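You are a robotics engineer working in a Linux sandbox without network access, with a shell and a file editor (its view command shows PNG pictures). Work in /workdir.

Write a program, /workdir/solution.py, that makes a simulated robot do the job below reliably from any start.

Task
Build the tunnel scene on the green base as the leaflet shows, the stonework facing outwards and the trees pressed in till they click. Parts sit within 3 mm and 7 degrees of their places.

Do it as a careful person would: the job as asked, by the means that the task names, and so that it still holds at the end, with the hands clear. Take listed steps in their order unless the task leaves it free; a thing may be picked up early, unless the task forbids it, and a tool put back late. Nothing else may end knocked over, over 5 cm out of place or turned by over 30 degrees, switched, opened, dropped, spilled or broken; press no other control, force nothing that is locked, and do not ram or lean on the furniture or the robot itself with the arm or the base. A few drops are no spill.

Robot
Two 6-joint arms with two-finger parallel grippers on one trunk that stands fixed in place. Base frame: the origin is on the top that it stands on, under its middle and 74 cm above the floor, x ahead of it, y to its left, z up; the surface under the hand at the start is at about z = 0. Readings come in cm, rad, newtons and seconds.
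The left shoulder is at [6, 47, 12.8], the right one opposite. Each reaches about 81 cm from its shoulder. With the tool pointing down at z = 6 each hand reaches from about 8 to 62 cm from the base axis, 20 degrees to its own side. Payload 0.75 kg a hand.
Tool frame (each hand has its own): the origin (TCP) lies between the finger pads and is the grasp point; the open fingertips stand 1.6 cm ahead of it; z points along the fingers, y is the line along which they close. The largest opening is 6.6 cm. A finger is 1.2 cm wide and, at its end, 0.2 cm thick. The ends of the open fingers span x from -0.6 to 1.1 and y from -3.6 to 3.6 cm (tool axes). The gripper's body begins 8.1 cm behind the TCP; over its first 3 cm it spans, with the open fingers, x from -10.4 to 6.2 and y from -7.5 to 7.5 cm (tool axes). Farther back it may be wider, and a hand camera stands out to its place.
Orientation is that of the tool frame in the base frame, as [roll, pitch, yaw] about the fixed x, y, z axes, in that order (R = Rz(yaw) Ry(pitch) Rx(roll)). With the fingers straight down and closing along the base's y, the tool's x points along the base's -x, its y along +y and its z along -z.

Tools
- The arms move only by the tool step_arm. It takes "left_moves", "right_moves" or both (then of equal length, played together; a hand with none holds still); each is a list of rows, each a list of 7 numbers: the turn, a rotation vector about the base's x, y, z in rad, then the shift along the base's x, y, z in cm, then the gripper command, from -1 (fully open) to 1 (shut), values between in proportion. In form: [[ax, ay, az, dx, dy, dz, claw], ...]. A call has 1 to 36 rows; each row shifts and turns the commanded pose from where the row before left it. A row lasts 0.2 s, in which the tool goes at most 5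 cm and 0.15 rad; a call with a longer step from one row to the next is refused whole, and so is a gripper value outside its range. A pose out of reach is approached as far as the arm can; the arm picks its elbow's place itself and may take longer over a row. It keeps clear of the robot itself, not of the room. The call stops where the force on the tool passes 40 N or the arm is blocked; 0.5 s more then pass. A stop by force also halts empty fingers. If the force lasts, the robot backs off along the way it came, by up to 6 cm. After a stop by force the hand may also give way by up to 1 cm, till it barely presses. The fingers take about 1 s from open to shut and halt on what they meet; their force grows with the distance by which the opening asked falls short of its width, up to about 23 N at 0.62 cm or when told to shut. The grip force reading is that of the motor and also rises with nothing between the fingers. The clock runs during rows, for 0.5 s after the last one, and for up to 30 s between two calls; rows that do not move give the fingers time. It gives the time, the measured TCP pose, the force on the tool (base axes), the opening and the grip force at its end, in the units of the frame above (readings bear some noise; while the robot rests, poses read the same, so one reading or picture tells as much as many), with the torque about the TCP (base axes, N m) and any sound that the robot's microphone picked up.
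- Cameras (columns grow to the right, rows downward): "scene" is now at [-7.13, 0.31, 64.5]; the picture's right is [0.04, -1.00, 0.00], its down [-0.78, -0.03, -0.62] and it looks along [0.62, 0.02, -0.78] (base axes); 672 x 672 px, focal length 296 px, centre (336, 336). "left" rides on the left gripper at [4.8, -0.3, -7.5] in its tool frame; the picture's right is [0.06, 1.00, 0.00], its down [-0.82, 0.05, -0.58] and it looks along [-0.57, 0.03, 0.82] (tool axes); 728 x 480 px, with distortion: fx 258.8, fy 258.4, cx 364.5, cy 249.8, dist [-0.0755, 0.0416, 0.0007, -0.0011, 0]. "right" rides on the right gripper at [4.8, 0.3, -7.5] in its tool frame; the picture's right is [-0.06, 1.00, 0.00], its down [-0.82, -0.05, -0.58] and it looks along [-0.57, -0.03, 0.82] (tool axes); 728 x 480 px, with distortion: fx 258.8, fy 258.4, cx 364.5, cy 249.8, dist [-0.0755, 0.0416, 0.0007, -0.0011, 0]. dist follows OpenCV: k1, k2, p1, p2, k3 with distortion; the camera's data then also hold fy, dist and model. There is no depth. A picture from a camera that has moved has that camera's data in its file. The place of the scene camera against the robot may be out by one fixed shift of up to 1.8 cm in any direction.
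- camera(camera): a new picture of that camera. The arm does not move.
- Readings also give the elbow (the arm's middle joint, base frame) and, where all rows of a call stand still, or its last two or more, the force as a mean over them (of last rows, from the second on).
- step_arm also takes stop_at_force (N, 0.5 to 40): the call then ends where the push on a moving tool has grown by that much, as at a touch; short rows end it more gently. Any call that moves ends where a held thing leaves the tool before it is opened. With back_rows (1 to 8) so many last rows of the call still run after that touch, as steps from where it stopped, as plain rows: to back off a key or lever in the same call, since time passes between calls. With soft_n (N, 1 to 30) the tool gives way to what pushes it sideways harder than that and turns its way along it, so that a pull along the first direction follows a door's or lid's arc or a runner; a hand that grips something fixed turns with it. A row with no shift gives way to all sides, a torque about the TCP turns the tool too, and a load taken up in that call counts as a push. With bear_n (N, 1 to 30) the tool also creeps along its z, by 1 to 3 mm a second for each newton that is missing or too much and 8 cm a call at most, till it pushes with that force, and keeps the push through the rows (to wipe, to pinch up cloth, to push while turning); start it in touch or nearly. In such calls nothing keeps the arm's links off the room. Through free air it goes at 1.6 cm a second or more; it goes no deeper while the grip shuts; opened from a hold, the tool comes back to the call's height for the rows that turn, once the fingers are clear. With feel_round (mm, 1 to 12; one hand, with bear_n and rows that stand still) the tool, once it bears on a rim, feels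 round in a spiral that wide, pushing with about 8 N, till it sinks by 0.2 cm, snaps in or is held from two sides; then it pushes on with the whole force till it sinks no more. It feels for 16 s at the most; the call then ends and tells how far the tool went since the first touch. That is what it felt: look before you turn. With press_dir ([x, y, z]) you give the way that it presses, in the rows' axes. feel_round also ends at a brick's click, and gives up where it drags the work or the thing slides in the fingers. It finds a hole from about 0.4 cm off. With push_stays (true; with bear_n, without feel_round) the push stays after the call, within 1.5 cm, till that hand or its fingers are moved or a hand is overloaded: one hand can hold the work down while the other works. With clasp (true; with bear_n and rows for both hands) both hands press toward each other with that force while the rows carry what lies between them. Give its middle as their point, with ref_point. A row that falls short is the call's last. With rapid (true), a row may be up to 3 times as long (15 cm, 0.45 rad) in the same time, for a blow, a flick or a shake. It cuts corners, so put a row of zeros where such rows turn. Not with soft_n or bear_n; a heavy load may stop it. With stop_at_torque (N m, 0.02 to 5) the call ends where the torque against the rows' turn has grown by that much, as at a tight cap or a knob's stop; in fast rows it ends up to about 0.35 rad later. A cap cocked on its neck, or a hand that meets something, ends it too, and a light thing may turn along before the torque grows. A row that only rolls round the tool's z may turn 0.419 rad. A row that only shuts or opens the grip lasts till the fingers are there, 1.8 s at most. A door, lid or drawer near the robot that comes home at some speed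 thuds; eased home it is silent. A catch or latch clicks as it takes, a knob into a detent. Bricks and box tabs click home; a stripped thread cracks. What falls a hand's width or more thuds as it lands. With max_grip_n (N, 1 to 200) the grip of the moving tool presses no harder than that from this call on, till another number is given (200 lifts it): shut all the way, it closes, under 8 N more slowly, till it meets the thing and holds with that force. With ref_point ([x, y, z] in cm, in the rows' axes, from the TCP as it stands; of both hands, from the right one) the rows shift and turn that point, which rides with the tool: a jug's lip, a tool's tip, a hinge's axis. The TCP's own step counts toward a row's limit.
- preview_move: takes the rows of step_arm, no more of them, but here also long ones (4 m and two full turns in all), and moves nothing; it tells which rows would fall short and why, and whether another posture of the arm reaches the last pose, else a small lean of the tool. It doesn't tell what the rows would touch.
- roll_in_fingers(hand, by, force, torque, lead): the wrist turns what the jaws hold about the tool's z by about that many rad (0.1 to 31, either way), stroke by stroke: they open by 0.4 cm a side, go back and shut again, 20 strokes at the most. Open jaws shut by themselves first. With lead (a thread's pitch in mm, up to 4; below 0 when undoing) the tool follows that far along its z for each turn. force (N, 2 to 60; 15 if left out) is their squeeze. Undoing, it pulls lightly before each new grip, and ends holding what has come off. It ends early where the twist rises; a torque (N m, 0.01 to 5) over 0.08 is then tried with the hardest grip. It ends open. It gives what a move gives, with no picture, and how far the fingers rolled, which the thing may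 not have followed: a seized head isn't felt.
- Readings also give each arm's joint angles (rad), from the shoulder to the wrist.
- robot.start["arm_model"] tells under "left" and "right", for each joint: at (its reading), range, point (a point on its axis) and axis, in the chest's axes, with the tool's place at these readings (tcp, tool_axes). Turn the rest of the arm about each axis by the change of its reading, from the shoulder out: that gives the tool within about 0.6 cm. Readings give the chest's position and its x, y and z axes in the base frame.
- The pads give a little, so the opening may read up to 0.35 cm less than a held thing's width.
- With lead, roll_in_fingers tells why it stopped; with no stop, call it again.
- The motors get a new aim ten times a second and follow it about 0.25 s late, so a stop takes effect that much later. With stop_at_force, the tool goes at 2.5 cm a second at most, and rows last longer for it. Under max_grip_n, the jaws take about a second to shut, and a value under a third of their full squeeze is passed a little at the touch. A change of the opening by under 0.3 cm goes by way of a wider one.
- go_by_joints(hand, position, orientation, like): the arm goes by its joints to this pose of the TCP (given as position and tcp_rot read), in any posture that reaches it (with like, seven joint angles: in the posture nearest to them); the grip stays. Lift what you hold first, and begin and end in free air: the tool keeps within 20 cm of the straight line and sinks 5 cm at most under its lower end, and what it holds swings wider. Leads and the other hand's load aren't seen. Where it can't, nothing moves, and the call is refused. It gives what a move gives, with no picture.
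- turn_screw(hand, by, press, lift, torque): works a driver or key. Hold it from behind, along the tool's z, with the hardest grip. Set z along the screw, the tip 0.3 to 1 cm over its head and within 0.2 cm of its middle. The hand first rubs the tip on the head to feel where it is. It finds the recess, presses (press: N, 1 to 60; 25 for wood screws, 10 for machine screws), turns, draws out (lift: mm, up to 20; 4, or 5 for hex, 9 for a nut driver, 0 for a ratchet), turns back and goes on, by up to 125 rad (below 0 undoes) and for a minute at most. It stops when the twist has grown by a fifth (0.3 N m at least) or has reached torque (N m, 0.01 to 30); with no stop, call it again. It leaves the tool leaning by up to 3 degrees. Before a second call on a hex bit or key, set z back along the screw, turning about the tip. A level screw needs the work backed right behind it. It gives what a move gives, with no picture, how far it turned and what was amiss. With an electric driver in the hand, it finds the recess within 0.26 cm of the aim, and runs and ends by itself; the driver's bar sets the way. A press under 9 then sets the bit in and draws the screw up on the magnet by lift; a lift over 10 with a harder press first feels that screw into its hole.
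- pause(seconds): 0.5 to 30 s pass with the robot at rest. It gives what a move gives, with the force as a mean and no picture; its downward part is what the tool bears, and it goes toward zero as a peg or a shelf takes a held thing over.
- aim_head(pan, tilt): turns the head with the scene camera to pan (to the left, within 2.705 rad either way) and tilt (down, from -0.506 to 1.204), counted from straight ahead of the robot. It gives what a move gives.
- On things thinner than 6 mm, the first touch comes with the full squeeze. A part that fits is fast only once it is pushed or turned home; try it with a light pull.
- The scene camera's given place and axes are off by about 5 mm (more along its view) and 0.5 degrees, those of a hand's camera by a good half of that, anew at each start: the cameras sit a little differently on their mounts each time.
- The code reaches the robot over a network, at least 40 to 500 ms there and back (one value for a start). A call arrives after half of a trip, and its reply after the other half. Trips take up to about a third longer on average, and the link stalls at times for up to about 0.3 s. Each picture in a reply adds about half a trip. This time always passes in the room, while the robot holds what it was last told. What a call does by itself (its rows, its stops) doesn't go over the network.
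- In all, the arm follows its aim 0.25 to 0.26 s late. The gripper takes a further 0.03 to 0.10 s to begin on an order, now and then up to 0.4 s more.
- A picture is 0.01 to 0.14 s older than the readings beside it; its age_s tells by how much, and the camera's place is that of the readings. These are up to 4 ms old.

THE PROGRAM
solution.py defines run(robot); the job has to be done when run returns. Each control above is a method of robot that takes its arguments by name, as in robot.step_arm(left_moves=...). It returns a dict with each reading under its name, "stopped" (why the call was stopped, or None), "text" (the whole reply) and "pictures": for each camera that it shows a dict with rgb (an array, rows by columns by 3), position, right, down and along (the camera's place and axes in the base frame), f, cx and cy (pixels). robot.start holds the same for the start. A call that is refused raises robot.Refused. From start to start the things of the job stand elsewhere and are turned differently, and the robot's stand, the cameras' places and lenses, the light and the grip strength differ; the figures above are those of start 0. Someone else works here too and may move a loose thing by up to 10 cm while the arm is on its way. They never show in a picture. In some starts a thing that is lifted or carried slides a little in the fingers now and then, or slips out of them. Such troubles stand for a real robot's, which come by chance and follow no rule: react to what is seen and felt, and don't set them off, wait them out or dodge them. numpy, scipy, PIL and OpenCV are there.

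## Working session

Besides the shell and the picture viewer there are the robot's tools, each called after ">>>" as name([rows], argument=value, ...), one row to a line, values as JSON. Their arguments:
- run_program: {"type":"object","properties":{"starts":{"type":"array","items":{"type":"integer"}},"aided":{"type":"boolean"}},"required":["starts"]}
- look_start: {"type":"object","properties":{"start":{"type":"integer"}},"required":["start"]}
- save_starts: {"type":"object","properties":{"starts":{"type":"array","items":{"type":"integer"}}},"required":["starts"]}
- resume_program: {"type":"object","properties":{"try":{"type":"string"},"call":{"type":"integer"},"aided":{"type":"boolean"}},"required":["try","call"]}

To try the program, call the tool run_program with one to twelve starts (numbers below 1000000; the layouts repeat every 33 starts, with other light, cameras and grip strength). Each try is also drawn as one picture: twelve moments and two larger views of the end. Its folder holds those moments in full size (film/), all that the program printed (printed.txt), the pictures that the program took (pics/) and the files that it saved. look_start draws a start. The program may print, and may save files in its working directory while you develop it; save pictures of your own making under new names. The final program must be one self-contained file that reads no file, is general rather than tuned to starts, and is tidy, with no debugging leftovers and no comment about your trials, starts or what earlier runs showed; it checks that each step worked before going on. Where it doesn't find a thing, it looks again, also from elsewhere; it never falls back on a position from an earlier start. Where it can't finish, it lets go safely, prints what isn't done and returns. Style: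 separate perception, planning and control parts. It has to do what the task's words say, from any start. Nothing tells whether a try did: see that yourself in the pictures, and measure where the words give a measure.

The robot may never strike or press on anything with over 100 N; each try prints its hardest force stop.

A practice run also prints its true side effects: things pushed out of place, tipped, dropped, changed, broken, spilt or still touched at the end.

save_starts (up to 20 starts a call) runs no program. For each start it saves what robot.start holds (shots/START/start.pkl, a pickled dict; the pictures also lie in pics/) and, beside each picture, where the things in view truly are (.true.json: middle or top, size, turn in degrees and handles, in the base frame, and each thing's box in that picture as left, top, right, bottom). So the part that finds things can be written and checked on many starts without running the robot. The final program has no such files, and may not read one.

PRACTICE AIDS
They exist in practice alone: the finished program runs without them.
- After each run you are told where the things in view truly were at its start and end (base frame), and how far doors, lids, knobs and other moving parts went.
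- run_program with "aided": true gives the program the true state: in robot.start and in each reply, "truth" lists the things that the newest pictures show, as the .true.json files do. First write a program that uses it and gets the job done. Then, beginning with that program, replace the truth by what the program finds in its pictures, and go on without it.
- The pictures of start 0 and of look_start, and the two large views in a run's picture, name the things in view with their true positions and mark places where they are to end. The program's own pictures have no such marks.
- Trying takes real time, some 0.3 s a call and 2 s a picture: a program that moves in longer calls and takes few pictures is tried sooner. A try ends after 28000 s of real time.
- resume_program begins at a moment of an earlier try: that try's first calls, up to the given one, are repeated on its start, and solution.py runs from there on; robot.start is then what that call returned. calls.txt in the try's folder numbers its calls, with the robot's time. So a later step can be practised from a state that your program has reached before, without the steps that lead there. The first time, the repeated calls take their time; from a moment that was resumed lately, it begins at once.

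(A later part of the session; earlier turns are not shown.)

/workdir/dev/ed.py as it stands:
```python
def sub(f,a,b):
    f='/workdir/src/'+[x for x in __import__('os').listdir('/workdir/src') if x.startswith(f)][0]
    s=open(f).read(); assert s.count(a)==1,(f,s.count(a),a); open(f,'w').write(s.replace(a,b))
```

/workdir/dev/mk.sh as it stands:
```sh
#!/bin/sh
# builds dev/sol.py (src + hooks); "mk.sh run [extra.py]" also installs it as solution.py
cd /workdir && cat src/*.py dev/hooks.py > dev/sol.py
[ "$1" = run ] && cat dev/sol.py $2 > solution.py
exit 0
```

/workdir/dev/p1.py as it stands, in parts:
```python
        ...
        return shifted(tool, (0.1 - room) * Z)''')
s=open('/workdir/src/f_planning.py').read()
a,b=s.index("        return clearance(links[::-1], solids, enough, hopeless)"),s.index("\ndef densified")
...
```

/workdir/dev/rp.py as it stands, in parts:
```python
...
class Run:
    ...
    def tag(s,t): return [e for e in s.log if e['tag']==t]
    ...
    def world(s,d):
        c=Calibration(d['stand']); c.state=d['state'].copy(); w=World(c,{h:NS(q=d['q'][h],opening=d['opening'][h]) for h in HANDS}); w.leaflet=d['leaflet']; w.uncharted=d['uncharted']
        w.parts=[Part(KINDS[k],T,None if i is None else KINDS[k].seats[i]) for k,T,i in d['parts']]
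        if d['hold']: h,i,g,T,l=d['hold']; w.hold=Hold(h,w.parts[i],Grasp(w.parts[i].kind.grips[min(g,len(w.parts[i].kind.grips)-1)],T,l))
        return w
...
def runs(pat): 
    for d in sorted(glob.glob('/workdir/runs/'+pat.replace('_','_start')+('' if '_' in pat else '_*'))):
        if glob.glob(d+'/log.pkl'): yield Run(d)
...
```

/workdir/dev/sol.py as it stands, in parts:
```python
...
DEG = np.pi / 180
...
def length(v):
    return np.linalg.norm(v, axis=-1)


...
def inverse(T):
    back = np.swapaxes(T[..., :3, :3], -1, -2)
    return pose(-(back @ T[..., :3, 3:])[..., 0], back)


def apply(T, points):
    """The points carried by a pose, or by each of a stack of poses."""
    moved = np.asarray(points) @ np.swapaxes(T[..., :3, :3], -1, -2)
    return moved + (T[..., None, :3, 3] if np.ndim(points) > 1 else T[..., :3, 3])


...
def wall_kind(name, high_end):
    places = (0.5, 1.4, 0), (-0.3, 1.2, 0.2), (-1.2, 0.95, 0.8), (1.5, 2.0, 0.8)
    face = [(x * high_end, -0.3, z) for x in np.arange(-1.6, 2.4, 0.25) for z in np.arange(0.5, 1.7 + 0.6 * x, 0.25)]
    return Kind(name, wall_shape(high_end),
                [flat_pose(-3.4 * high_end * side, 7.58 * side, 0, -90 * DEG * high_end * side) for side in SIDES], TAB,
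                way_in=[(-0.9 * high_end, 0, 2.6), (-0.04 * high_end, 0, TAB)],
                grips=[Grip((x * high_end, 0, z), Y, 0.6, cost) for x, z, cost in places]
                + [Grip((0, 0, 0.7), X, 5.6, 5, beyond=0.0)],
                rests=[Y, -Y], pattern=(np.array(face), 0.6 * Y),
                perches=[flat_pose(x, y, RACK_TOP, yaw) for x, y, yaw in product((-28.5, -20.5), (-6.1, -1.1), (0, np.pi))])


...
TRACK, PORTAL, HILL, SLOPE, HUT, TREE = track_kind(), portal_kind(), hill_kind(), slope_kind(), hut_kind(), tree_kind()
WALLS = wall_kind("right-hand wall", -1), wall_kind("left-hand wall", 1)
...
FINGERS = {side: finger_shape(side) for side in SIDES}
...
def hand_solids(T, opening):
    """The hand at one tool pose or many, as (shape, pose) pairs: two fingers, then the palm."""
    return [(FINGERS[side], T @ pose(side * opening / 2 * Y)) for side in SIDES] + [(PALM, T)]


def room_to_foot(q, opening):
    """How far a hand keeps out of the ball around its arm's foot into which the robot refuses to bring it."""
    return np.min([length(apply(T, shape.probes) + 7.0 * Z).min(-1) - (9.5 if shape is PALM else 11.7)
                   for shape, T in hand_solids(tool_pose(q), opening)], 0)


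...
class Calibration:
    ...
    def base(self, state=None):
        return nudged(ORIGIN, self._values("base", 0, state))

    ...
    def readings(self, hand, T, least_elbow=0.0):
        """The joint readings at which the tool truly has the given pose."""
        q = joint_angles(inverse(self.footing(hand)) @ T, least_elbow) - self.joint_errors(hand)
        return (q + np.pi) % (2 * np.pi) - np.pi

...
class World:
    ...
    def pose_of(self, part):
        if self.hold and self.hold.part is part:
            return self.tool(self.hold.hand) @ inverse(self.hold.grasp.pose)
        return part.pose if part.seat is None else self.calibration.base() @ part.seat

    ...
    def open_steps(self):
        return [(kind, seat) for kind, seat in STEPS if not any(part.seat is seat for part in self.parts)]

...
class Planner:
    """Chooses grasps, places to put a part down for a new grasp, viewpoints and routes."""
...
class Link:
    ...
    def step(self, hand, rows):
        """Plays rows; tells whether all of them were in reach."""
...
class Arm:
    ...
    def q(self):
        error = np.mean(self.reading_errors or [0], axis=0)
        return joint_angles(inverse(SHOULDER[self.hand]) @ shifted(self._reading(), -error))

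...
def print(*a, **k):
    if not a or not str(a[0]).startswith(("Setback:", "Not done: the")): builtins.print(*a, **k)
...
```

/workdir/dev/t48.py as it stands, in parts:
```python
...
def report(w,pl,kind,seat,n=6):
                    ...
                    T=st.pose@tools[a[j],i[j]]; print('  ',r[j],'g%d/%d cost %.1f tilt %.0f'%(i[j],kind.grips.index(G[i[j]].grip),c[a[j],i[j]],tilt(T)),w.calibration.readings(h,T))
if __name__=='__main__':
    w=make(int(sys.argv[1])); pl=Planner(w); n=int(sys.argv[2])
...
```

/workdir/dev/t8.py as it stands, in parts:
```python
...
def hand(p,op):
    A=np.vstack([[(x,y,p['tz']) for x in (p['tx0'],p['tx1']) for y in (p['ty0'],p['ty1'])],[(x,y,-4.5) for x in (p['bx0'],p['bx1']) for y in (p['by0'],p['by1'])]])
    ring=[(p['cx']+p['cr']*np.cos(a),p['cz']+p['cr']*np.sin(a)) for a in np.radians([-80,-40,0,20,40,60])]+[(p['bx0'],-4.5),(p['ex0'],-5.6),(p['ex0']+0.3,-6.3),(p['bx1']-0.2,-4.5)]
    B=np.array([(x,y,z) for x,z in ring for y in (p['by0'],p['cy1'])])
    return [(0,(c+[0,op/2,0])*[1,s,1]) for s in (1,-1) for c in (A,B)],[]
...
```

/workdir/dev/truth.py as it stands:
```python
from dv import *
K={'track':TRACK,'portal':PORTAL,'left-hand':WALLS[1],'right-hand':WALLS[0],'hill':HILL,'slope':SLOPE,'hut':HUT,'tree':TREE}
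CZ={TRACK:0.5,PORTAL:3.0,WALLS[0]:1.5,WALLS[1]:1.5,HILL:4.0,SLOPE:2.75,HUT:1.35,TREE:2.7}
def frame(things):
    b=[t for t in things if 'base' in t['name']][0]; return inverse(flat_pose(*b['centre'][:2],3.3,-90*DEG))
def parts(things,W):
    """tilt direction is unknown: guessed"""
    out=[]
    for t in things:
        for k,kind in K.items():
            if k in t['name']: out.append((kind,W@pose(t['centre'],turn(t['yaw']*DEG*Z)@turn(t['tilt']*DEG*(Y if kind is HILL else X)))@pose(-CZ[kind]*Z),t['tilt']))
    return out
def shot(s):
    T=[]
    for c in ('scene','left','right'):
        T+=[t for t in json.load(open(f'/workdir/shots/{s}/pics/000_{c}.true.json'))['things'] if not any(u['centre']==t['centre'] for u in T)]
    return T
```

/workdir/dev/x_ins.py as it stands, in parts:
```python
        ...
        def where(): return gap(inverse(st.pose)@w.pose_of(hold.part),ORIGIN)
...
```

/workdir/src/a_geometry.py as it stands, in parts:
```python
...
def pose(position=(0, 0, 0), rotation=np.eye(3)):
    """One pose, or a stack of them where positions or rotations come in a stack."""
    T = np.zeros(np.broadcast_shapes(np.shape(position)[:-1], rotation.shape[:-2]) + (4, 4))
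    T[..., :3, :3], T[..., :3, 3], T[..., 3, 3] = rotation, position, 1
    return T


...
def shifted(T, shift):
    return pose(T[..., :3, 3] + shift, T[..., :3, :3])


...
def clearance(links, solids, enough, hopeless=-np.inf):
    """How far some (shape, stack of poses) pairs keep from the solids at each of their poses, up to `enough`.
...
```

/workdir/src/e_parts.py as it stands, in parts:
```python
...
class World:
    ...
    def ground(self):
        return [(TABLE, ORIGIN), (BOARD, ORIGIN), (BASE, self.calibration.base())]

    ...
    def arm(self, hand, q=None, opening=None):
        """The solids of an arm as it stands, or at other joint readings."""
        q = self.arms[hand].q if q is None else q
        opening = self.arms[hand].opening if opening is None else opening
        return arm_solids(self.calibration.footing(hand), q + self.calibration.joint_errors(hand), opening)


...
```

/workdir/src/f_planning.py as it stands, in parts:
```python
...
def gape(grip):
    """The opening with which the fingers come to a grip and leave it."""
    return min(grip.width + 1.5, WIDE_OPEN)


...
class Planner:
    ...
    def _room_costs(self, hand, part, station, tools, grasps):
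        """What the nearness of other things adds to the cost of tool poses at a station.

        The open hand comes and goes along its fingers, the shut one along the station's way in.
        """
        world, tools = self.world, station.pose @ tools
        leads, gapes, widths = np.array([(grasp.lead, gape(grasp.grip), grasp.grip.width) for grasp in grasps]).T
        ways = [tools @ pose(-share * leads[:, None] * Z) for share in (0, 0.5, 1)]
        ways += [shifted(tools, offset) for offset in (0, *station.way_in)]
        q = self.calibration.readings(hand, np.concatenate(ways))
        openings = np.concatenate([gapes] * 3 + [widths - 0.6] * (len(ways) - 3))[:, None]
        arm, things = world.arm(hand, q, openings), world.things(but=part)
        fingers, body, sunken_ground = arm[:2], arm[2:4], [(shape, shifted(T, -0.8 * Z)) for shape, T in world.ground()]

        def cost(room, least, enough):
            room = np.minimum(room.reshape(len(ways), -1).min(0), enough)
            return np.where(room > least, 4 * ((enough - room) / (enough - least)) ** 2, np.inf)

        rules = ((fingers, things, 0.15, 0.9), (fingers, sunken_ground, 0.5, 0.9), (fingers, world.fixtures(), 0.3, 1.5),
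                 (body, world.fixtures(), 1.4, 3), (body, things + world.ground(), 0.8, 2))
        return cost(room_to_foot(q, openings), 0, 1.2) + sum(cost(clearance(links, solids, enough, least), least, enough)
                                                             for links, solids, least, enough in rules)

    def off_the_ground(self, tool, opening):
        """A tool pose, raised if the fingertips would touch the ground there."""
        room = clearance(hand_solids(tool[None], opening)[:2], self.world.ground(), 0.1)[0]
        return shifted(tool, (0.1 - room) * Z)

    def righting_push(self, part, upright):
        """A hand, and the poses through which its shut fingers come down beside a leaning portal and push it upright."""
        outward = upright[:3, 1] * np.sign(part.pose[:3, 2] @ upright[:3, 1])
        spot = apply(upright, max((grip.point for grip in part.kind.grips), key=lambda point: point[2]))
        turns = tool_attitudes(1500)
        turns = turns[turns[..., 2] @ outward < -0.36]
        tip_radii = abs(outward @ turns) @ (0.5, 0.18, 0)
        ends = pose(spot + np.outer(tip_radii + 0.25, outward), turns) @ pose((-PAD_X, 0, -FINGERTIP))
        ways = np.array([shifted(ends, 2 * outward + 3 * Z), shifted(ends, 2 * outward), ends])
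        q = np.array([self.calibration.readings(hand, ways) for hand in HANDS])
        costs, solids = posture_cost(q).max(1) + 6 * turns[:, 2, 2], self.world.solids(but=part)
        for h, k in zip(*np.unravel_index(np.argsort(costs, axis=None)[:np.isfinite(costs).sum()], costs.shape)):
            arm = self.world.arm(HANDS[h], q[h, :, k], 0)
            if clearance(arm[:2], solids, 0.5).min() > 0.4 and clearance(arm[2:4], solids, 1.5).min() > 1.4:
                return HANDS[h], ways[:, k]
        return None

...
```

```bash
cd /workdir/dev; cat > t50.py <<'E'
"""in-plane clearance finger hull vs portal at each in-hand wall measurement low at a seat"""
from rp import *
from scipy.spatial import ConvexHull
F=np.vstack([h.points for h in FINGERS[1].hulls[:2]])[:,[0,2]]; H=ConvexHull(F)
for R in runs(sys.argv[1]):
    out=[]
    for i,e in enumerate(R.log):
        if e['tag']=='measure' and e['world']['hold'] and e['result']:
            w=R.world(e['world']); h=w.hold
            if h.part.kind not in WALLS: continue
            T=e['result']['pose']; B=w.calibration.base(); p=apply(inverse(B),T[:3,3])
            if abs(abs(p[0])-3.4)>1 or p[2]>1.05: continue
            tool=w.tool(h.hand); P=[x for x in w.parts if x.kind is PORTAL and x.seat is not None and x.seat[0,3]*p[0]>0]
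            if not P: continue
            c=apply(inverse(tool),apply(w.pose_of(P[0]),np.array([(4.65,0,6.2),(-4.65,0,6.2)]))); c=c[length(c).argmin()]
            d=(H.equations[:,:2]@c[[0,2]]+H.equations[:,2]).max()
            nxt=[x for x in R.log[i+1:] if x['tag'] in('setback','plan')]; 
            if d<1.2: print(R.name,'t%.0f'%e['t'],h.hand[0],'g%d'%e['world']['hold'][2],'tilt %.0f'%(np.arccos(-tool[2,2])/DEG),p,'corner',c,'clear %.2f'%d,'elbow %.2f'%w.arms[h.hand].q[2],nxt and nxt[0].get('text','')[-14:])
E
./py t50.py 017; sed -n 395,453p ../runs/017_start132/trace.txt | grep -v " pic " | cut -c1-150
```

```text
017_132 t673 r g3 tilt 14 [3.963 8.186 0.818] corner [ 1.518  0.515 -2.392] clear -0.50 elbow 0.90 hasn't gone in
017_132 t728 r g3 tilt 15 [3.938 8.278 0.777] corner [ 1.545  0.485 -2.422] clear -0.49 elbow 0.91 hasn't gone in
017_132 t780 r g3 tilt 15 [3.889 8.252 0.796] corner [ 1.514  0.443 -2.41 ] clear -0.51 elbow 0.90 hasn't gone in
017_132 t901 r g3 tilt 8 [4.044 8.483 0.793] corner [-1.469 -0.564 -2.299] clear 0.06 elbow 0.79 hasn't gone in
017_132 t952 r g3 tilt 8 [3.962 8.444 0.755] corner [-1.457 -0.511 -2.276] clear 0.06 elbow 0.78 hasn't gone in
017_132 t999 r g3 tilt 8 [3.922 8.464 0.782] corner [-1.453 -0.464 -2.278] clear 0.05 elbow 0.78 hasn't gone in
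017_132 t1117 r g1 tilt 15 [ 3.46   7.656 -0.074] corner [-1.633 -0.049 -4.278] clear -0.37 elbow 0.89 
017_132 t1240 l g0 tilt 8 [-3.298  7.802  0.8  ] corner [-1.783 -0.118 -2.995] clear 0.15 elbow 0.72 
017_132 t1255 l g0 tilt 8 [-3.467  7.563 -0.025] corner [-1.468  0.036 -3.767] clear -0.38 elbow 0.77 
017_132 t1328 l g0 tilt 2 [-3.354 -7.611  0.008] corner [ 2.716 -0.051 -3.853] clear 0.22 elbow 1.27 
017_132 t1414 l g0 tilt 7 [ 3.36  -7.631  0.093] corner [-2.658 -0.06  -3.118] clear 0.95 elbow 0.89 
017_133 t1210 l g3 tilt 15 [3.353 7.665 0.897] corner [ 0.931 -0.013 -2.219] clear -1.02 elbow 0.76 
017_133 t1221 l g3 tilt 15 [3.345 7.294 0.171] corner [ 0.614 -0.026 -2.991] clear -1.54 elbow 0.79 
017_133 t1309 l g0 tilt 7 [-3.553  7.658  1.044] corner [-1.741  0.136 -2.727] clear 0.19 elbow 1.15 
017_133 t1319 l g0 tilt 7 [-3.46   7.547 -0.018] corner [-1.479  0.022 -3.738] clear -0.36 elbow 1.17 
017_133 t1396 l g0 tilt 0 [-3.423 -7.587 -0.022] corner [ 2.727  0.04  -3.527] clear 0.32 elbow 1.47 
017_133 t1481 l g0 tilt 3 [ 3.387 -7.527  0.038] corner [-1.771  0.013 -3.631] clear -0.05 elbow 1.03 
017_137 t548 l g0 tilt 8 [ 3.37   7.638 -0.051] corner [ 2.052  0.027 -3.902] clear -0.43 elbow 1.04 
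017_137 t614 l g0 tilt 0 [-3.417  7.599  0.028] corner [ 2.795  0.025 -3.42 ] clear 0.42 elbow 1.30 
017_137 t677 l g0 tilt 1 [-3.463 -7.656 -0.021] corner [ 2.899  0.042 -3.411] clear 0.52 elbow 1.71 
017_137 t743 l g0 tilt 1 [ 3.376 -7.616  0.113] corner [-2.104 -0.034 -3.426] clear 0.33 elbow 1.36 
017_139 t821 l g0 tilt 8 [ 3.414  7.591 -0.195] corner [ 2.091  0.021 -3.786] clear -0.36 elbow 0.84 
017_139 t894 l g0 tilt 0 [-3.398  7.605 -0.023] corner [ 2.824  0.044 -3.555] clear 0.41 elbow 1.12 
017_139 t951 l g0 tilt 0 [-3.445 -7.69  -0.031] corner [ 2.732  0.04  -3.668] clear 0.29 elbow 1.62 
017_139 t1021 l g0 tilt 0 [ 3.378 -7.625  0.072] corner [-2.141 -0.025 -3.501] clear 0.34 elbow 1.27 
017_142 t869 l g0 tilt 7 [3.487 7.579 0.877] corner [ 2.221  0.123 -2.964] clear 0.00 elbow 0.77 
017_142 t879 l g0 tilt 7 [3.368 7.539 0.02 ] corner [ 2.138 -0.012 -3.753] clear -0.31 elbow 0.79 
017_142 t944 l g0 tilt 0 [-3.406  7.587 -0.001] corner [ 2.791  0.022 -3.363] clear 0.43 elbow 1.11 
017_142 t1004 l g0 tilt 0 [-3.447 -7.64   0.008] corner [ 2.805  0.017 -3.455] clear 0.42 elbow 1.61 
017_142 t1070 l g0 tilt 1 [ 3.373 -7.632  0.064] corner [-2.099 -0.023 -3.536] clear 0.29 elbow 1.24 
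017_144 t508 l g0 tilt 8 [3.398 7.682 1.046] corner [ 2.301 -0.018 -2.738] clear 0.14 elbow 1.13 
017_144 t516 l g0 tilt 8 [3.361 7.524 0.172] corner [ 1.989 -0.031 -3.702] clear -0.43 elbow 1.15 
017_144 t612 l g0 tilt 0 [-3.437  7.661 -0.106] corner [ 2.783 -0.01  -3.419] clear 0.41 elbow 1.34 
017_144 t672 l g0 tilt 0 [-3.413 -7.589 -0.003] corner [-2.057  0.019 -3.405] clear 0.29 elbow 1.79 
017_144 t740 l g0 tilt 0 [ 3.378 -7.623 -0.007] corner [-2.084 -0.014 -3.439] clear 0.31 elbow 1.51 
017_145 t891 l g0 tilt 8 [3.344 7.576 0.096] corner [ 2.09  -0.06  -3.753] clear -0.35 elbow 1.05 
017_145 t970 l g0 tilt 0 [-3.337  7.813  1.033] corner [-2.252 -0.088 -2.489] clear 0.75 elbow 1.31 
017_145 t978 l g0 tilt 0 [-3.433  7.652 -0.042] corner [-2.067 -0.008 -3.598] clear 0.24 elbow 1.34 
017_145 t1060 l g0 tilt 0 [-3.458 -7.592 -0.058] corner [ 2.805  0.084 -3.095] clear 0.52 elbow 1.71 
017_145 t1152 l g0 tilt 0 [ 3.413 -7.588  0.063] corner [-1.97   0.037 -3.389] clear 0.21 elbow 1.36 
017_147 t598 r g0 tilt 7 [ 3.431  7.566 -0.067] corner [ 2.213  0.022 -3.581] clear -0.18 elbow 1.01 
017_147 t714 l g0 tilt 8 [-3.265  7.681  0.852] corner [-1.807 -0.181 -2.604] clear 0.29 elbow 0.94 
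017_147 t724 l g0 tilt 8 [-3.387  7.603 -0.193] corner [-1.525 -0.055 -3.456] clear -0.23 elbow 0.98 
017_147 t786 l g0 tilt 0 [-3.441 -7.642  0.041] corner [ 2.713  0.009 -3.278] clear 0.38 elbow 1.37 
017_147 t870 l g0 tilt 1 [ 3.384 -7.632  0.077] corner [-2.278  0.013 -3.368] clear 0.51 elbow 0.93 
017_157 t653 r g0 tilt 7 [3.458 7.715 1.004] corner [ 2.387 -0.002 -2.573] clear 0.27 elbow 0.95 
017_157 t662 r g0 tilt 7 [ 3.392  7.555 -0.038] corner [ 2.124 -0.027 -3.539] clear -0.26 elbow 0.98 
017_157 t811 l g0 tilt 7 [-3.366  7.66   0.006] corner [-1.534 -0.088 -3.724] clear -0.30 elbow 0.97 
017_157 t876 l g0 tilt 1 [-3.403 -7.658 -0.017] corner [ 2.686 -0.061 -3.518] clear 0.29 elbow 1.36 
017_157 t948 l g0 tilt 7 [ 3.368 -7.577  0.033] corner [-2.81  -0.053 -3.23 ] clear 1.06 elbow 1.02 
017_158 t540 l g3 tilt 26 [ 3.398  7.584 -0.078] corner [ 0.843  0.05  -2.908] clear -1.30 elbow 0.98 
017_158 t617 l g0 tilt 7 [-3.392  7.599 -0.024] corner [ 2.217  0.031 -3.695] clear -0.21 elbow 0.94 
017_158 t689 l g0 tilt 1 [-3.444 -7.672  0.085] corner [ 2.846 -0.018 -3.35 ] clear 0.49 elbow 1.46 
017_158 t769 l g0 tilt 1 [ 3.411 -7.618  0.046] corner [-1.989 -0.017 -2.889] clear 0.38 elbow 1.07 
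017_163 t532 l g3 tilt 23 [3.508 7.673 0.623] corner [ 0.394 -0.081 -2.612] clear -1.64 elbow 0.90 
017_163 t548 l g3 tilt 23 [ 3.451  7.571 -0.006] corner [ 0.721  0.003 -3.109] clear -1.48 elbow 0.93 
017_163 t618 l g0 tilt 8 [-3.343  7.669  1.024] corner [-1.688 -0.096 -2.91 ] clear 0.09 elbow 0.99 
017_163 t625 l g0 tilt 8 [-3.399  7.666 -0.084] corner [-1.526 -0.031 -3.871] clear -0.35 elbow 1.01 
017_163 t694 l g0 tilt 0 [-3.387 -7.602 -0.131] corner [ 2.662 -0.024 -3.48 ] clear 0.27 elbow 1.46 
017_163 t769 l g0 tilt 1 [ 3.429 -7.514  0.035] corner [-1.922  0.018 -3.519] clear 0.13 elbow 1.07 
 1058 plan right-hand wall [3.4  7.58] ('right', 1, 'from', array([ 3.42, -7.61, -0.01]), 'to', array([3.4 , 7.48, 0.01]), 'tilt 15', 'call', 524)
 1062       grip right 2.1 2.14
 1069    measure right-hand wall [149] agr 0.88 sup 0.96 spill 0.03 pat 0.00 ext 54 [ 0.   -0.01  0.01  0.12  0.01  0.03]
 1071       trim 1 [-0.03  0.01 -0.07 -0.26 -0.03 -0.29]
 1080       trim 4 [ 0.04 -0.04  0.    0.27  0.04 -0.19]
 1081       grip right 0 0.43
 1092    measure right-hand wall [150, 151] agr 0.75 sup 0.74 spill 0.06 pat -0.18 ext 86 [-0.01 -0.05  0.    0.09 -0.05  0.02]
 1098       trim 3 [ 0.   -0.01  0.22  0.61 -0.05 -0.16]
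 1100       lower 1 [0.03 0.16 0.1 ] [0.0, -0.2, -1.7]
 1100    measure right-hand wall [152, 153] agr 0.72 sup 0.72 spill 0.03 pat -0.05 ext 83 [ 0.01  0.   -0.   -0.29  0.05 -0.  ]
 1104       trim 2 [ 0.04  0.   -0.2   0.65  0.08 -0.23]
 1109       press 3.5 [0.01 0.25 0.76]
 1113       wiggle 3.5 [0.06 0.04 0.51]
 1115       press 3.5 [0.05 0.06 0.27]
 1117       press 3.5 [0.05 0.04 0.03]
 1117    measure right-hand wall [154, 155] agr 0.83 sup 0.67 spill 0.00 pat -0.38 ext 67 [ 0.02  0.03 -0.11  0.6   0.16  0.01]
 1121       grip right 0.83 0.86
 1122       grip right 2.1 2.06
 1125    measure right-hand wall [156, 157] agr 0.77 sup 0.93 spill 0.04 pat 0.71 ext 98 [-0.01  0.    0.02  0.15 -0.17 -0.18]
 1125 inspect
 1138    measure track [158, 159] agr 0.71 sup 0.91 spill 0.00 pat 0.99 ext 251 [-0.   -0.03 -0.04 -0.09 -0.22 -0.17]
 1138    measure portal [158, 159] agr 0.60 sup 0.69 spill 0.01 pat 2.00 ext 218 [-0.01 -0.01 -0.05 -0.06  0.12 -0.45]
 1138    measure portal [158, 159] agr 0.69 sup 0.74 spill 0.01 pat 1.73 ext 186 [-0.16  0.03 -0.02  0.15 10.06 -0.17]
 1138    measure right-hand wall [158, 159] agr 0.70 sup 0.84 spill 0.00 pat 1.42 ext 45 [ 0.01  0.02 -0.02 -0.21  0.03 -0.17]
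 1138    measure track [158, 159] agr 0.66 sup 0.96 spill 0.02 pat 1.41 ext 231 [ 0.02 -0.02 -0.04 -0.57 -0.17  0.12]
 1138 EXAMINE portal
 1150    measure portal [160, 161] agr 0.78 sup 0.55 spill 0.00 pat 2.00 ext 103 [-0.12  0.03 -0.03  0.38  9.51 -0.54]
 1150 STRAIGHTEN portal [ 3.41 -0.07  0.02] [ 0.16 -0.01  0.99] call 569
 1153       grip right 0 0.0
 1160       trim 2 [-0.03 -0.01 -0.09 -0.19 -0.02  0.04]
 1173       grip right 6.6 6.58
 1173 EXAMINE portal
 1181    measure portal [163, 164] agr 0.65 sup 0.68 spill 0.00 pat 2.00 ext 319 [-0.03 -0.02 -0.05 -0.03  0.08 -0.23]
 1181 inspect
 1190    measure track [165, 166] agr 0.79 sup 0.91 spill 0.00 pat 1.02 ext 238 [-0.   -0.03 -0.03  0.03 -0.07 -0.04]
 1190    measure portal [165, 166] agr 0.60 sup 0.68 spill 0.00 pat 1.97 ext 282 [-0.   -0.01 -0.05 -0.06  0.09 -0.3 ]
 1190    measure portal [165, 166] agr 0.63 sup 0.72 spill 0.01 pat 1.58 ext 277 [-0.   -0.03 -0.05  0.07 -0.19  0.22]
 1190    measure right-hand wall [165, 166] agr 0.67 sup 0.84 spill 0.00 pat 1.90 ext 57 [ 0.02  0.02 -0.03 -0.23 -0.   -0.21]
 1190    measure track [165, 166] agr 0.75 sup 0.91 spill 0.01 pat 1.17 ext 226 [-0.01 -0.01 -0.07 -0.59 -0.2   0.05]
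 1200 plan left-hand wall [-3.4   7.58] ('left', 0, 'from', array([-28.52,  -1.08,  -1.06]), 'to', array([-3.38,  7.51,  0.01]), 'tilt 7', 'call', 589
```

```bash
cd /workdir/dev; cat > p2.py <<'E'
from ed import sub
sub('b',"places = (0.5, 1.4, 0), (-0.3, 1.2, 0.2), (-1.2, 0.95, 0.8), (1.5, 2.0, 0.8)","places = (0.5, 1.4, 0), (-0.3, 1.4, 0.1), (-1.05, 1.25, 0.4), (1.5, 2.0, 0.8)")
s=open('/workdir/src/f_planning.py').read()
a=s.index("        world, tools = self.world, station.pose @ tools\n        leads"); b=s.index("    def righting_push")
s=s[:a]+'''        world, tools = self.world, station.pose @ tools
        leads, gapes, widths, reaches = np.array([(grasp.lead, gape(grasp.grip), grasp.grip.width, grasp.grip.beyond)
                                                  for grasp in grasps]).T[..., None]
        open_ways = [tools @ pose(-share * leads * Z) for share in (0, 0.5, 1)]
        shut_ways = [shifted(tools, offset) for offset in (0, *station.way_in)]
        q = self.calibration.readings(hand, np.concatenate(open_ways + shut_ways))
        body, things, fixtures = world.arm(hand, q)[2:4], world.things(but=part), world.fixtures()

        def fingers(ways, openings):
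            return hand_solids(np.concatenate(ways), np.concatenate([openings] * len(ways)))[:2]

        def cost(room, least, enough):
            room = np.minimum(room.reshape(-1, len(tools)).min(0), enough)
            return np.where(room > least, 4 * ((enough - room) / (enough - least)) ** 2, np.inf)

        rules = ((fingers(open_ways, gapes), things, 0.15, 0.9),
                 (fingers(shut_ways, widths - 0.9), things, -0.2, 0.6),
                 (fingers([shifted(tools, (0.68 + reaches / 2) * Z)], gapes), world.ground(), 0.5, 0.9),
                 (fingers(open_ways + shut_ways, gapes), fixtures, 0.3, 1.5),
                 (body, fixtures, 1.4, 3), (body, things + world.ground(), 0.5, 2))
        return cost(room_to_foot(q, gapes.max()), 0, 1.2) + sum(
            cost(clearance(links, solids, enough, least), least, enough) for links, solids, least, enough in rules)

    def off_the_ground(self, tool, opening):
        """A tool pose, raised if the fingertips would touch the ground there."""
        tools = shifted(tool, np.outer(np.arange(0, 1, 0.01), Z))
        return tools[(clearance(hand_solids(tools, opening)[:2], self.world.ground(), 0.1) > 0.095).argmax()]

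'''+s[b:]
open('/workdir/src/f_planning.py','w').write(s)
E
python p2.py; grep -n "def clearance" -A32 ../src/a_geometry.py; grep -n "class World" -A115 ../src/e_parts.py
```

```text
230:def clearance(links, solids, enough, hopeless=-np.inf):
231-    """How far some (shape, stack of poses) pairs keep from the solids at each of their poses, up to `enough`.
232-
233-    A distance that is known to be below `hopeless` isn't worked out any further.
234-    """
235-    least = np.full(len(links[0][1]), float(enough))
236-
237-    def boxes_meet(outer, inner, relative):
238-        extents = abs(relative[..., :3, :3]) @ inner.half + outer.half + enough
239-        return (abs(apply(relative, inner.middle) - outer.middle) < extents).all(-1)
240-
241-    def probe(outer, inner, relative, rows):
242-        points = relative[:, :3, :3] @ inner.probes.T + relative[:, :3, 3:]
243-        row, column = np.nonzero((abs(points - outer.middle[:, None]) < outer.half[:, None] + enough).all(1))
244-        np.minimum.at(least, rows[row], outer.distance(points[row, :, column]))
245-
246-    middles, radii = np.reshape([apply(T, other.middle) for other, T in solids], (-1, 3)), [o.radius for o, _ in solids]
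247-    for shape, poses in links:
248-        close = length(apply(poses, shape.middle)[:, None] - middles) - radii < shape.radius + enough
249-        for k in np.flatnonzero(close.any(0)):
250-            other, T = solids[k]
251-            there, back = inverse(T) @ poses, inverse(poses) @ T
252-            near = np.flatnonzero((least > hopeless) & boxes_meet(other, shape, there) & boxes_meet(shape, other, back))
253-            for start in range(0, len(near), 40):
254-                rows = near[start:start + 40]
255-                probe(other, shape, there[rows], rows)
256-                probe(shape, other, back[rows], rows)
257-    return least
317:class World:
318-    """The robot's belief about itself and the things on the table."""
319-
320-    def __init__(self, calibration, arms):
321-        self.calibration, self.arms = calibration, arms
322-        self.parts, self.hold, self.leaflet = [], None, ORIGIN
323-        self.uncharted = True  # tall things may stand where none are known
324-        self.leads = []  # the places at which parts have gone missing
325-        self.clicked = []  # the seats in which a tree has been heard to take hold
326-
327-    def tool(self, hand):
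328-        return self.calibration.tool(hand, self.arms[hand].q)
329-
330-    def load(self, hand):
331-        return self.hold.part if self.hold and self.hold.hand == hand else None
332-
333-    def pose_of(self, part):
334-        if self.hold and self.hold.part is part:
335-            return self.tool(self.hold.hand) @ inverse(self.hold.grasp.pose)
336-        return part.pose if part.seat is None else self.calibration.base() @ part.seat
337-
338-    def lose(self, part):
339-        self.leads.append(self.pose_of(part)[:3, 3] * (1, 1, 0))
340-        self.parts.remove(part)
341-        if self.hold and self.hold.part is part:
342-            self.hold = None
343-
344-    def unseat(self, part):
345-        part.pose, part.seat = self.pose_of(part), None
346-
347-    def note_sound(self, hand, sound):
348-        """A tree snaps as it clicks in and pops if it comes loose again, in the hole nearest to the moving hand."""
349-        seat = min(TREE.seats, key=lambda seat: length(gap(self.calibration.base() @ seat, self.tool(hand))[:3]))
350-        self.clicked = [clicked for clicked in self.clicked if clicked is not seat] + [seat] * (sound != "pop")
351-        for part in self.parts:
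352-            if part.seat is seat and not self.has_clicked(seat):
353-                self.unseat(part)
354-
355-    def has_clicked(self, seat):
356-        return any(seat is clicked for clicked in self.clicked)
357-
358-    def loose_parts(self, kind=None):
359-        return [part for part in self.parts if part.seat is None and kind in (None, part.kind)]
360-
361-    def missing(self):
362-        """The kinds of which a part is unaccounted for, those that are easiest to tell first."""
363-        return [kind for kind in (HILL, SLOPE, HUT, TREE, TRACK, PORTAL, *WALLS)
364-                if sum(part.kind is kind for part in self.parts) < len(kind.seats)]
365-
366-    def open_steps(self):
367-        return [(kind, seat) for kind, seat in STEPS if not any(part.seat is seat for part in self.parts)]
368-
369-    def ground(self):
370-        return [(TABLE, ORIGIN), (BOARD, ORIGIN), (BASE, self.calibration.base())]
371-
372-    def fixtures(self):
373-        return ([(LEAFLET, self.leaflet), (MAST, self.calibration.trunk())]
374-                + [(shape, ORIGIN) for shape in (CABLES, *ROOM_WALLS)]
375-                + [(FOOT, self.calibration.footing(hand)) for hand in HANDS])
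376-
377-    def things(self, but=None):
378-        return [(part.kind.shape, self.pose_of(part)) for part in self.parts if part is not but]
379-
380-    def solids(self, but=None):
381-        return self.ground() + self.fixtures() + self.things(but)
382-
383-    def arm(self, hand, q=None, opening=None):
384-        """The solids of an arm as it stands, or at other joint readings."""
385-        q = self.arms[hand].q if q is None else q
386-        opening = self.arms[hand].opening if opening is None else opening
387-        return arm_solids(self.calibration.footing(hand), q + self.calibration.joint_errors(hand), opening)
388-
389-
390-class Eyes:
391-    """Places pictures in the world by the base and the board, and reads the parts from them."""
392-
393-    MAT_SAMPLES = grid(np.arange(-15.5, 32), np.arange(-17.5, -11.6), MAT_TOP).reshape(-1, 3)
394-    GRASS_SAMPLES = grid(np.arange(-14.0, 15), np.array([-10.4, -3.0, 3.0, 10.4]), 0.0).reshape(-1, 3)
395-
396-    def __init__(self, world):
397-        self.world, self.calibration = world, world.calibration
398-        self.whites = {name: [] for name in (*HANDS, "scene")}
399-        self.jaws_seen = dict.fromkeys(HANDS, 0)
400-
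401-    def place(self, picture):
402-        name, calibration, world = picture.name, self.calibration, self.world
403-        if name in HANDS:
404-            calibration.note_posture(picture)
405-        picture.pose = calibration.camera(picture)
406-        picture.white = np.median(self.whites[name] or [PLAIN_WHITE], 0)
407-        if name in HANDS and self.jaws_seen[name] < 3 and world.arms[name].opening > WIDE_OPEN - 0.05:
408-            fit = calibration.observe(picture, JAWS, lambda state: calibration.tool(name, calibration.postures[name], state),
409-                                      [], (20, 10, 5, 3, 2), 0.02)
410-            self.jaws_seen[name] += fit.trusted
411-        picture.robot_solids = self._robot_solids(name)
412-        self._find_base(picture)
413-        calibration.observe(picture, BOARD, lambda state: ORIGIN, world.things() + [(BASE, calibration.base())], (3, 2), 0.03)
414-        picture.robot_solids = self._robot_solids(name)
415-        self._find_white(picture)
416-        return picture
417-
418-    def _robot_solids(self, camera):
419-        return [solid for hand in HANDS for solid in self.world.arm(hand) if hand != camera or solid[0] is not PALM]
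420-
421-    def _find_base(self, picture):
422-        """Fits the base's edges; if they aren't where they should be, searches for the base first."""
423-        calibration, things = self.calibration, self.world.things()
424-        doubt = calibration.doubt(picture, calibration.base, BASE.points[::20])
425-        start = spot_base(picture, calibration.base(), 10, 10 * DEG, things)[0] if doubt > 8 else None
426-        reaches = [reach for reach in (14, 8, 5, 3, 2) if reach < 5 * doubt + 3.1]
427-        fit = calibration.observe(picture, BASE, calibration.base, things, reaches, 0.01, start)
428-        if not fit.trusted and fit.extent > 150 and doubt < 3:
429-            start, likeness = spot_base(picture, calibration.base(), 11, 30 * DEG, things)
430-            fit = Fit(BASE, [picture], things, start, spread_of((0.3, 0.3, 0.01), (0.001, 0.001, 0.03)), (8, 5, 3, 2))
431-            if likeness > 0.3 and fit.agreement > 0.55:
432-                calibration.loosen_base(length(gap(fit.pose, calibration.base()) * np.repeat([1, 12], 3)))
```

```bash
cd /workdir/dev; python - <<'E'
from ed import sub
sub('f',"(fingers([shifted(tools, (0.68 + reaches / 2) * Z)], gapes), world.ground(), 0.5, 0.9),","(fingers(shifted(np.array(open_ways), (0.68 + reaches / 2) * Z), gapes), world.ground(), 0.5, 0.9),")
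E
grep -n "def shifted" -A4 ../src/a_geometry.py; ./mk.sh; (timeout 570 ./py t27.py "[0,6,10,26,22,12]" v > /tmp/p_a.txt 2>&1 & timeout 570 ./py t27.py "[1,15,25,31,13]" v > /tmp/p_b.txt 2>&1; wait); cat /tmp/p_a.txt /tmp/p_b.txt | sed -E 's/(track|porta)[01] [a-z0-9(),|.]* ;//g' | cut -c1-480
```

```text
76:def shifted(T, shift):
77-    return pose(T[..., :3, 3] + shift, T[..., :3, :3])
78-
79-
80-def nudged(T, step):
0 [39. -0.] 15 13s     right0 l0(0,0|1.24)+r1(14,14|0.85) ; left-0 l1(14,14|0.81) ; right1 l0(7,7|1.31) ; left-1 l1(7,7|0.86) ; hill0 r0(22,22|0.99) ; slope0 r9(22,22|0.87) ; slope1 r0(7,7|1.13) ; hut0 r1(7,7|1.67) ; tree0 r0(7,7|1.19) ; tree1 l0(7,7|1.14) ; tree2 l0(0,0|1.51) 
6 [34.  4.] 15 10s     right0 l1(7,7|0.79) ; left-0 l1(0,0|1.06) ; right1 l0(7,7|1.67) ; left-1 l1(0,0|1.27) ; hill0 r0(37,37|1.01) ; slope0 r13(45,45|0.88) ; slope1 r0(14,7|0.92) ; hut0 r0(15,14|1.63) ; tree0 r0(7,7|1.08) ; tree1 l0(0,0|1.41) ; tree2 l0(38,59|1.77) 
10 [34.  4.] 15 15s     right0 l1(7,7|0.79) ; left-0 l1(0,0|1.06) ; right1 l0(7,7|1.67) ; left-1 l1(0,0|1.27) ; hill0 r0(38,37|1.01) ; slope0 l0(7,7|0.88) ; slope1 r0(34,7|0.94) ; hut0 r0(33,52|2.03)+r1(7,7|1.58) ; tree0 r0(7,7|1.20) ; tree1 l0(0,0|1.41) ; tree2  NONE
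26 [39.  4.] 15 30s     right0 l4(45,44|1.38)+l0(0,0|2.00)+l0(0,0|2.00)+l0(0,0|2.00)+l0(0,0|2.00) LOOP; left-0 l2(7,7|0.88) ; right1 l0(7,7|1.55) ; left-1 l4(44,45|1.59)+l0(7,7|1.21) ; hill0 r0(45,45|0.95) ; slope0 r0(0,0|1.50)+l8(22,22|0.97) ; slope1 r1(29,14|1.00) ; hut0 r0(14,14|1.26) ; tree0 r0(14,14|1.14) ; tree1 l0(7,7|1.33) ; tree2 l0(29,59|1.84) 
22 [29.  4.] 15 12s     right0 l0(0,0|0.92) ; left-0 l0(7,7|1.21) ; right1 l0(7,7|1.75) ; left-1 l1(0,0|1.38) ; hill0 r0(29,29|1.03) ; slope0 l10(30,29|0.80) ; slope1 r0(7,7|1.03) ; hut0 r0(14,14|1.71) ; tree0 l0(22,22|0.89) ; tree1 l0(7,7|1.48) ; tree2 l0(14,14|1.95) 
12 [34. 10.] 15 10s     right0 l1(0,0|0.96) ; left-0 l0(7,7|1.21) ; right1 l0(7,7|1.87) ; left-1 l1(0,0|1.53) ; hill0 r0(7,7|1.21)+l0(0,0|1.36) ; slope0 l2(22,22|0.73) ; slope1 r2(40,22|1.11) ; hut0 r0(14,14|1.39) ; tree0 l0(22,22|0.98) ; tree1 l0(0,0|1.57) ; tree2 l0(30,59|1.13) 
1 [29. -0.] 15 17s     right0 l1(14,14|0.73) ; left-0 l1(0,0|1.04) ; right1 l0(7,7|1.52) ; left-1 l0(7,7|1.12) ; hill0 r0(7,7|1.13) ; slope0 r0(7,7|0.94) ; slope1 r15(22,22|1.32) ; hut0 r0(14,14|1.92) ; tree0 r0(7,7|1.18) ; tree1 l0(0,0|1.40) ; tree2 l0(15,21|1.68)+l0(33,59|2.20) NOWATCH
15 [34. -0.] 15 19s     right0 l0(0,0|1.38)+r0(0,0|0.85) ; left-0 l2(7,7|0.86) ; right1 l0(7,7|1.43) ; left-1 l0(7,7|1.00) ; hill0 r8(37,52|1.41)+r0(44,45|2.15)+r0(14,14|1.08) ; slope0 r13(30,30|0.98) ; slope1 r0(0,0|1.19) ; hut0 r0(14,14|1.84) ; tree0 r0(37,37|0.94) ; tree1 l0(7,7|1.17) ; tree2  NONE
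25 [34. -0.] 15 26s     right0 l0(0,0|1.38)+r0(0,0|0.85) ; left-0 l2(7,7|0.86) ; right1 l0(7,7|1.43) ; left-1 l0(7,7|1.00) ; hill0 r0(14,14|1.08) ; slope0 r9(15,14|0.92) ; slope1 r0(0,0|1.19) ; hut0 r0(14,14|1.84) ; tree0 l0(0,0|1.40)+r0(37,52|1.68) ; tree1 l0(55,52|1.66) ; tree2  NONE
31 [39.  4.] 15 12s     right0 l0(14,14|0.70) ; left-0 l2(7,7|0.90) ; right1 l0(7,7|1.55) ; left-1 l0(7,7|1.19) ; hill0 r0(0,0|1.37)+l0(14,14|1.12) ; slope0 r0(0,0|1.90)+l15(14,14|0.92) ; slope1 r1(49,14|1.00) ; hut0 r0(15,14|1.53) ; tree0 r0(15,14|1.15) ; tree1 l0(0,0|1.17) ; tree2 l0(7,7|1.24) 
13 [29.  4.] 15 22s  track1 r0(0,0|1.94)+r0(7,7|1.45) ;   right0 l0(0,0|0.92) ; left-0 l0(7,7|1.21) ; right1 l0(7,7|1.75) ; left-1 l1(0,0|1.38) ; hill0 l0(22,22|0.85) ; slope0 r0(0,0|1.63)+l0(7,7|1.17) ; slope1 r0(6,0|0.97) ; hut0 r0(15,14|1.71) ; tree0 l0(22,22|0.89) ; tree1 l0(7,7|1.48) ; tree2 l0(16,16|2.21)+l0(44,45|1.94) 
```

```bash
cd /workdir/dev; ./py t48.py 26 4 4 | cut -c1-150 | sed -n '1,21p' | grep -A4 "seat\|open"; for s in 10 15 25; do ./py t48.py $s 14 3| cut -c1-150 | grep -B1 -A3 "part left"; done
```

```text
open-things shut-things ground fix body-fix body-things foot
[-20.6  -0.9  -1. ] [0. 0. 1.]
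part left 166 104
   [ 2.118  2.334  1.686  4.     4.     4.    22.094] g291/3 cost 0.9 tilt 8 [-0.615  0.262  1.823  0.119  1.134 -2.223]
   [ 2.149  2.858  1.628  4.     4.     4.    22.771] g293/3 cost 1.1 tilt 15 [-0.67   0.315  1.758  0.219  1.237 -2.313]
--
seat left 63 0
   [ 0.703 -0.114  1.628  4.     4.     1.243 43.552] g380/3 cost 4.9 tilt 15 [-0.931  0.902  0.694  0.213  1.392 -0.953]
   [ 0.703 -0.136  1.629  4.     4.     1.018 40.889] g381/3 cost 3.4 tilt 15 [-0.94   0.878  0.744  0.215  1.367  2.174]
   [ 0.702 -0.14   1.576  4.     4.     0.615 42.399] g378/3 cost 1.7 tilt 22 [-0.969  0.815  0.885  0.341  1.23  -1.05 ]
   [ 0.702 -0.148  1.578  4.     4.     1.052 39.977] g379/3 cost 1.8 tilt 22 [-0.978  0.8    0.921  0.346  1.213  2.075]
seat right 53 0
   [ 0.702 -0.148  1.578  4.     4.     1.052 41.922] g379/3 cost 3.7 tilt 22 [ 1.     0.902  0.73  -0.34   1.305 -2.086]
   [-0.235 -0.054  0.303  4.     4.     0.999 36.815] g398/4 cost 5.2 tilt 52 [0.645 0.741 1.317 1.109 0.787 1.504]
   [-0.262 -0.054  0.299  4.     4.     1.13  37.154] g399/4 cost 5.2 tilt 52 [ 0.651  0.74   1.299  1.094  0.79  -1.611]
   [ 0.701 -0.168  1.533  4.     4.     0.386 40.917] g377/3 cost 2.2 tilt 30 [ 1.037  0.837  0.896 -0.487  1.169 -1.966]
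[-31.547 -17.145  -0.621] [-0.945  0.017 -0.326]
part left 442 0
   [ 4.     4.    -0.572  0.74   3.784  0.565 -0.26 ] g58/0 cost 1.8 tilt 41 [-0.839  0.1    2.444  0.179  1.297 -2.179]
   [ 4.     4.    -0.572  0.74   3.784  0.565 -0.26 ] g39/0 cost 1.8 tilt 41 [-0.839  0.1    2.444  0.179  1.297 -2.179]
   [ 4.     4.    -0.506  0.712  3.565  1.081 -0.329] g60/0 cost 1.4 tilt 36 [-0.747  0.042  2.468  0.121  1.252 -2.085]
[-10.629 -16.138  -0.9  ] [-0.656  0.755  0.   ]
part left 420 80
   [ 4.     4.     0.109  4.     4.     2.246 21.949] g62/0 cost 1.7 tilt 38 [-1.442  0.465  1.746  0.544  1.366 -2.391]
   [ 4.     4.     0.109  4.     4.     2.246 21.949] g35/0 cost 1.7 tilt 38 [-1.442  0.465  1.746  0.544  1.366 -2.391]
   [ 4.     4.     0.075  4.     2.456  1.602 22.27 ] g37/0 cost 2.2 tilt 45 [-1.481  0.531  1.701  0.614  1.464 -2.442]
[-37.194 -17.502  -2.   ] [ 0.035 -0.999  0.   ]
part left 372 0
   [ 4.     4.    -0.897  0.573  4.     0.08  -0.8  ] g73/0 cost 1.8 tilt 45 [-1.275  0.155  2.437  0.189  1.322 -1.431]
   [ 4.     4.    -0.897  0.573  4.     0.08  -0.8  ] g24/0 cost 1.8 tilt 45 [-1.275  0.155  2.437  0.189  1.322 -1.431]
   [ 4.     4.    -0.938  0.537  4.     0.115 -0.806] g27/0 cost 2.0 tilt 45 [-1.199  0.17   2.418  0.111  1.343  1.783]
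```

```bash
cd /workdir/dev; python - <<'E'
from ed import sub
sub('f',"things, -0.2, 0.6),","things, -0.35, 0.6),")
E
./mk.sh; cat > t51.py <<'E'
"""t51.py RUN_START...: offline planner from the world as first seen in real runs"""
from rp import *
from t48 import *
def first(name):
    R=Run(name); e=[e for e in R.tag('plan') if len(e['world']['parts'])==15 and not e['world']['hold']][0]; return R.world(e['world'])
if __name__=='__main__':
  for name in sys.argv[1:]:
    w=first(name); pl=Planner(w); t0=time.time(); out=[]
    for kind,seat in w.open_steps():
        out.append(step(w,pl,kind,seat))
        if out[-1] and 'NONE' in out[-1]: report(w,pl,kind,seat,3)
    print(name,(int(name[4:]))%33,'%.0fs'%(time.time()-t0),'; '.join(filter(None,out)),flush=True)
E
(timeout 570 ./py t51.py 017_132 017_133 017_137 017_139 017_142 017_144 > /tmp/p_a.txt 2>&1 & timeout 570 ./py t51.py 017_145 017_147 017_154 017_157 017_158 017_163 > /tmp/p_b.txt 2>&1; wait); cat /tmp/p_a.txt /tmp/p_b.txt | cut -c1-300 | grep -v "^   \[" 
```

```text
open-things shut-things ground fix body-fix body-things foot
[  0.719 -10.665  -2.348] [-0.547 -0.261  0.796]
part left 48 0
part right 71 0
seat left 93 60
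seat right 123 62
017_132 0 14s right0 l0(1,0|1.29)+r1(14,14|0.84) ; left-1  NONE
017_133 1 16s slope1 r7(23,22|1.98)+r0(0,0|1.32) ; tree2 l0(17,21|1.68)+l0(33,59|2.02) NOWATCH
017_137 5 10s 
017_139 7 11s slope0 r0(0,0|1.60)+l0(7,7|0.97) 
open-things shut-things ground fix body-fix body-things foot
[  0.133 -17.908  -0.503] [-0.     0.939 -0.344]
part left no reach
part right no reach
seat left 104 68
seat right 132 96
open-things shut-things ground fix body-fix body-things foot
[-31.572 -16.888  -0.757] [-0.949 -0.087 -0.303]
part left 436 0
part right no reach
seat left 600 494
seat right 128 40
017_142 10 25s track1 l0(1,0|1.60) NONE; hut0 r0(41,45|1.85)+r1(7,7|1.62) ; tree2  NONE
017_144 12 10s hill0 r0(6,7|1.02)+l0(0,0|1.37) 
017_145 13 11s track1 r0(2,7|2.01)+r0(7,7|1.43) ; slope0 r0(1,0|1.62)+l0(7,7|1.16) 
017_147 15 18s right0 l0(0,0|1.38)+r0(0,0|0.86) ; hill0 r4(7,7|1.54)+r4(45,45|2.08)+r0(14,14|1.06) 
017_154 22 10s 
017_157 25 26s right0 l0(1,0|1.39)+r1(7,7|0.96) ; tree0 l0(11,7|1.45)+r0(37,52|1.68) 
017_158 26 12s slope0 r0(0,0|1.49)+l8(22,22|0.96) 
017_163 31 13s hill0 r0(0,0|1.39)+l0(14,14|1.12) ; slope0 r0(0,0|1.91)+l15(14,14|0.91) 
```

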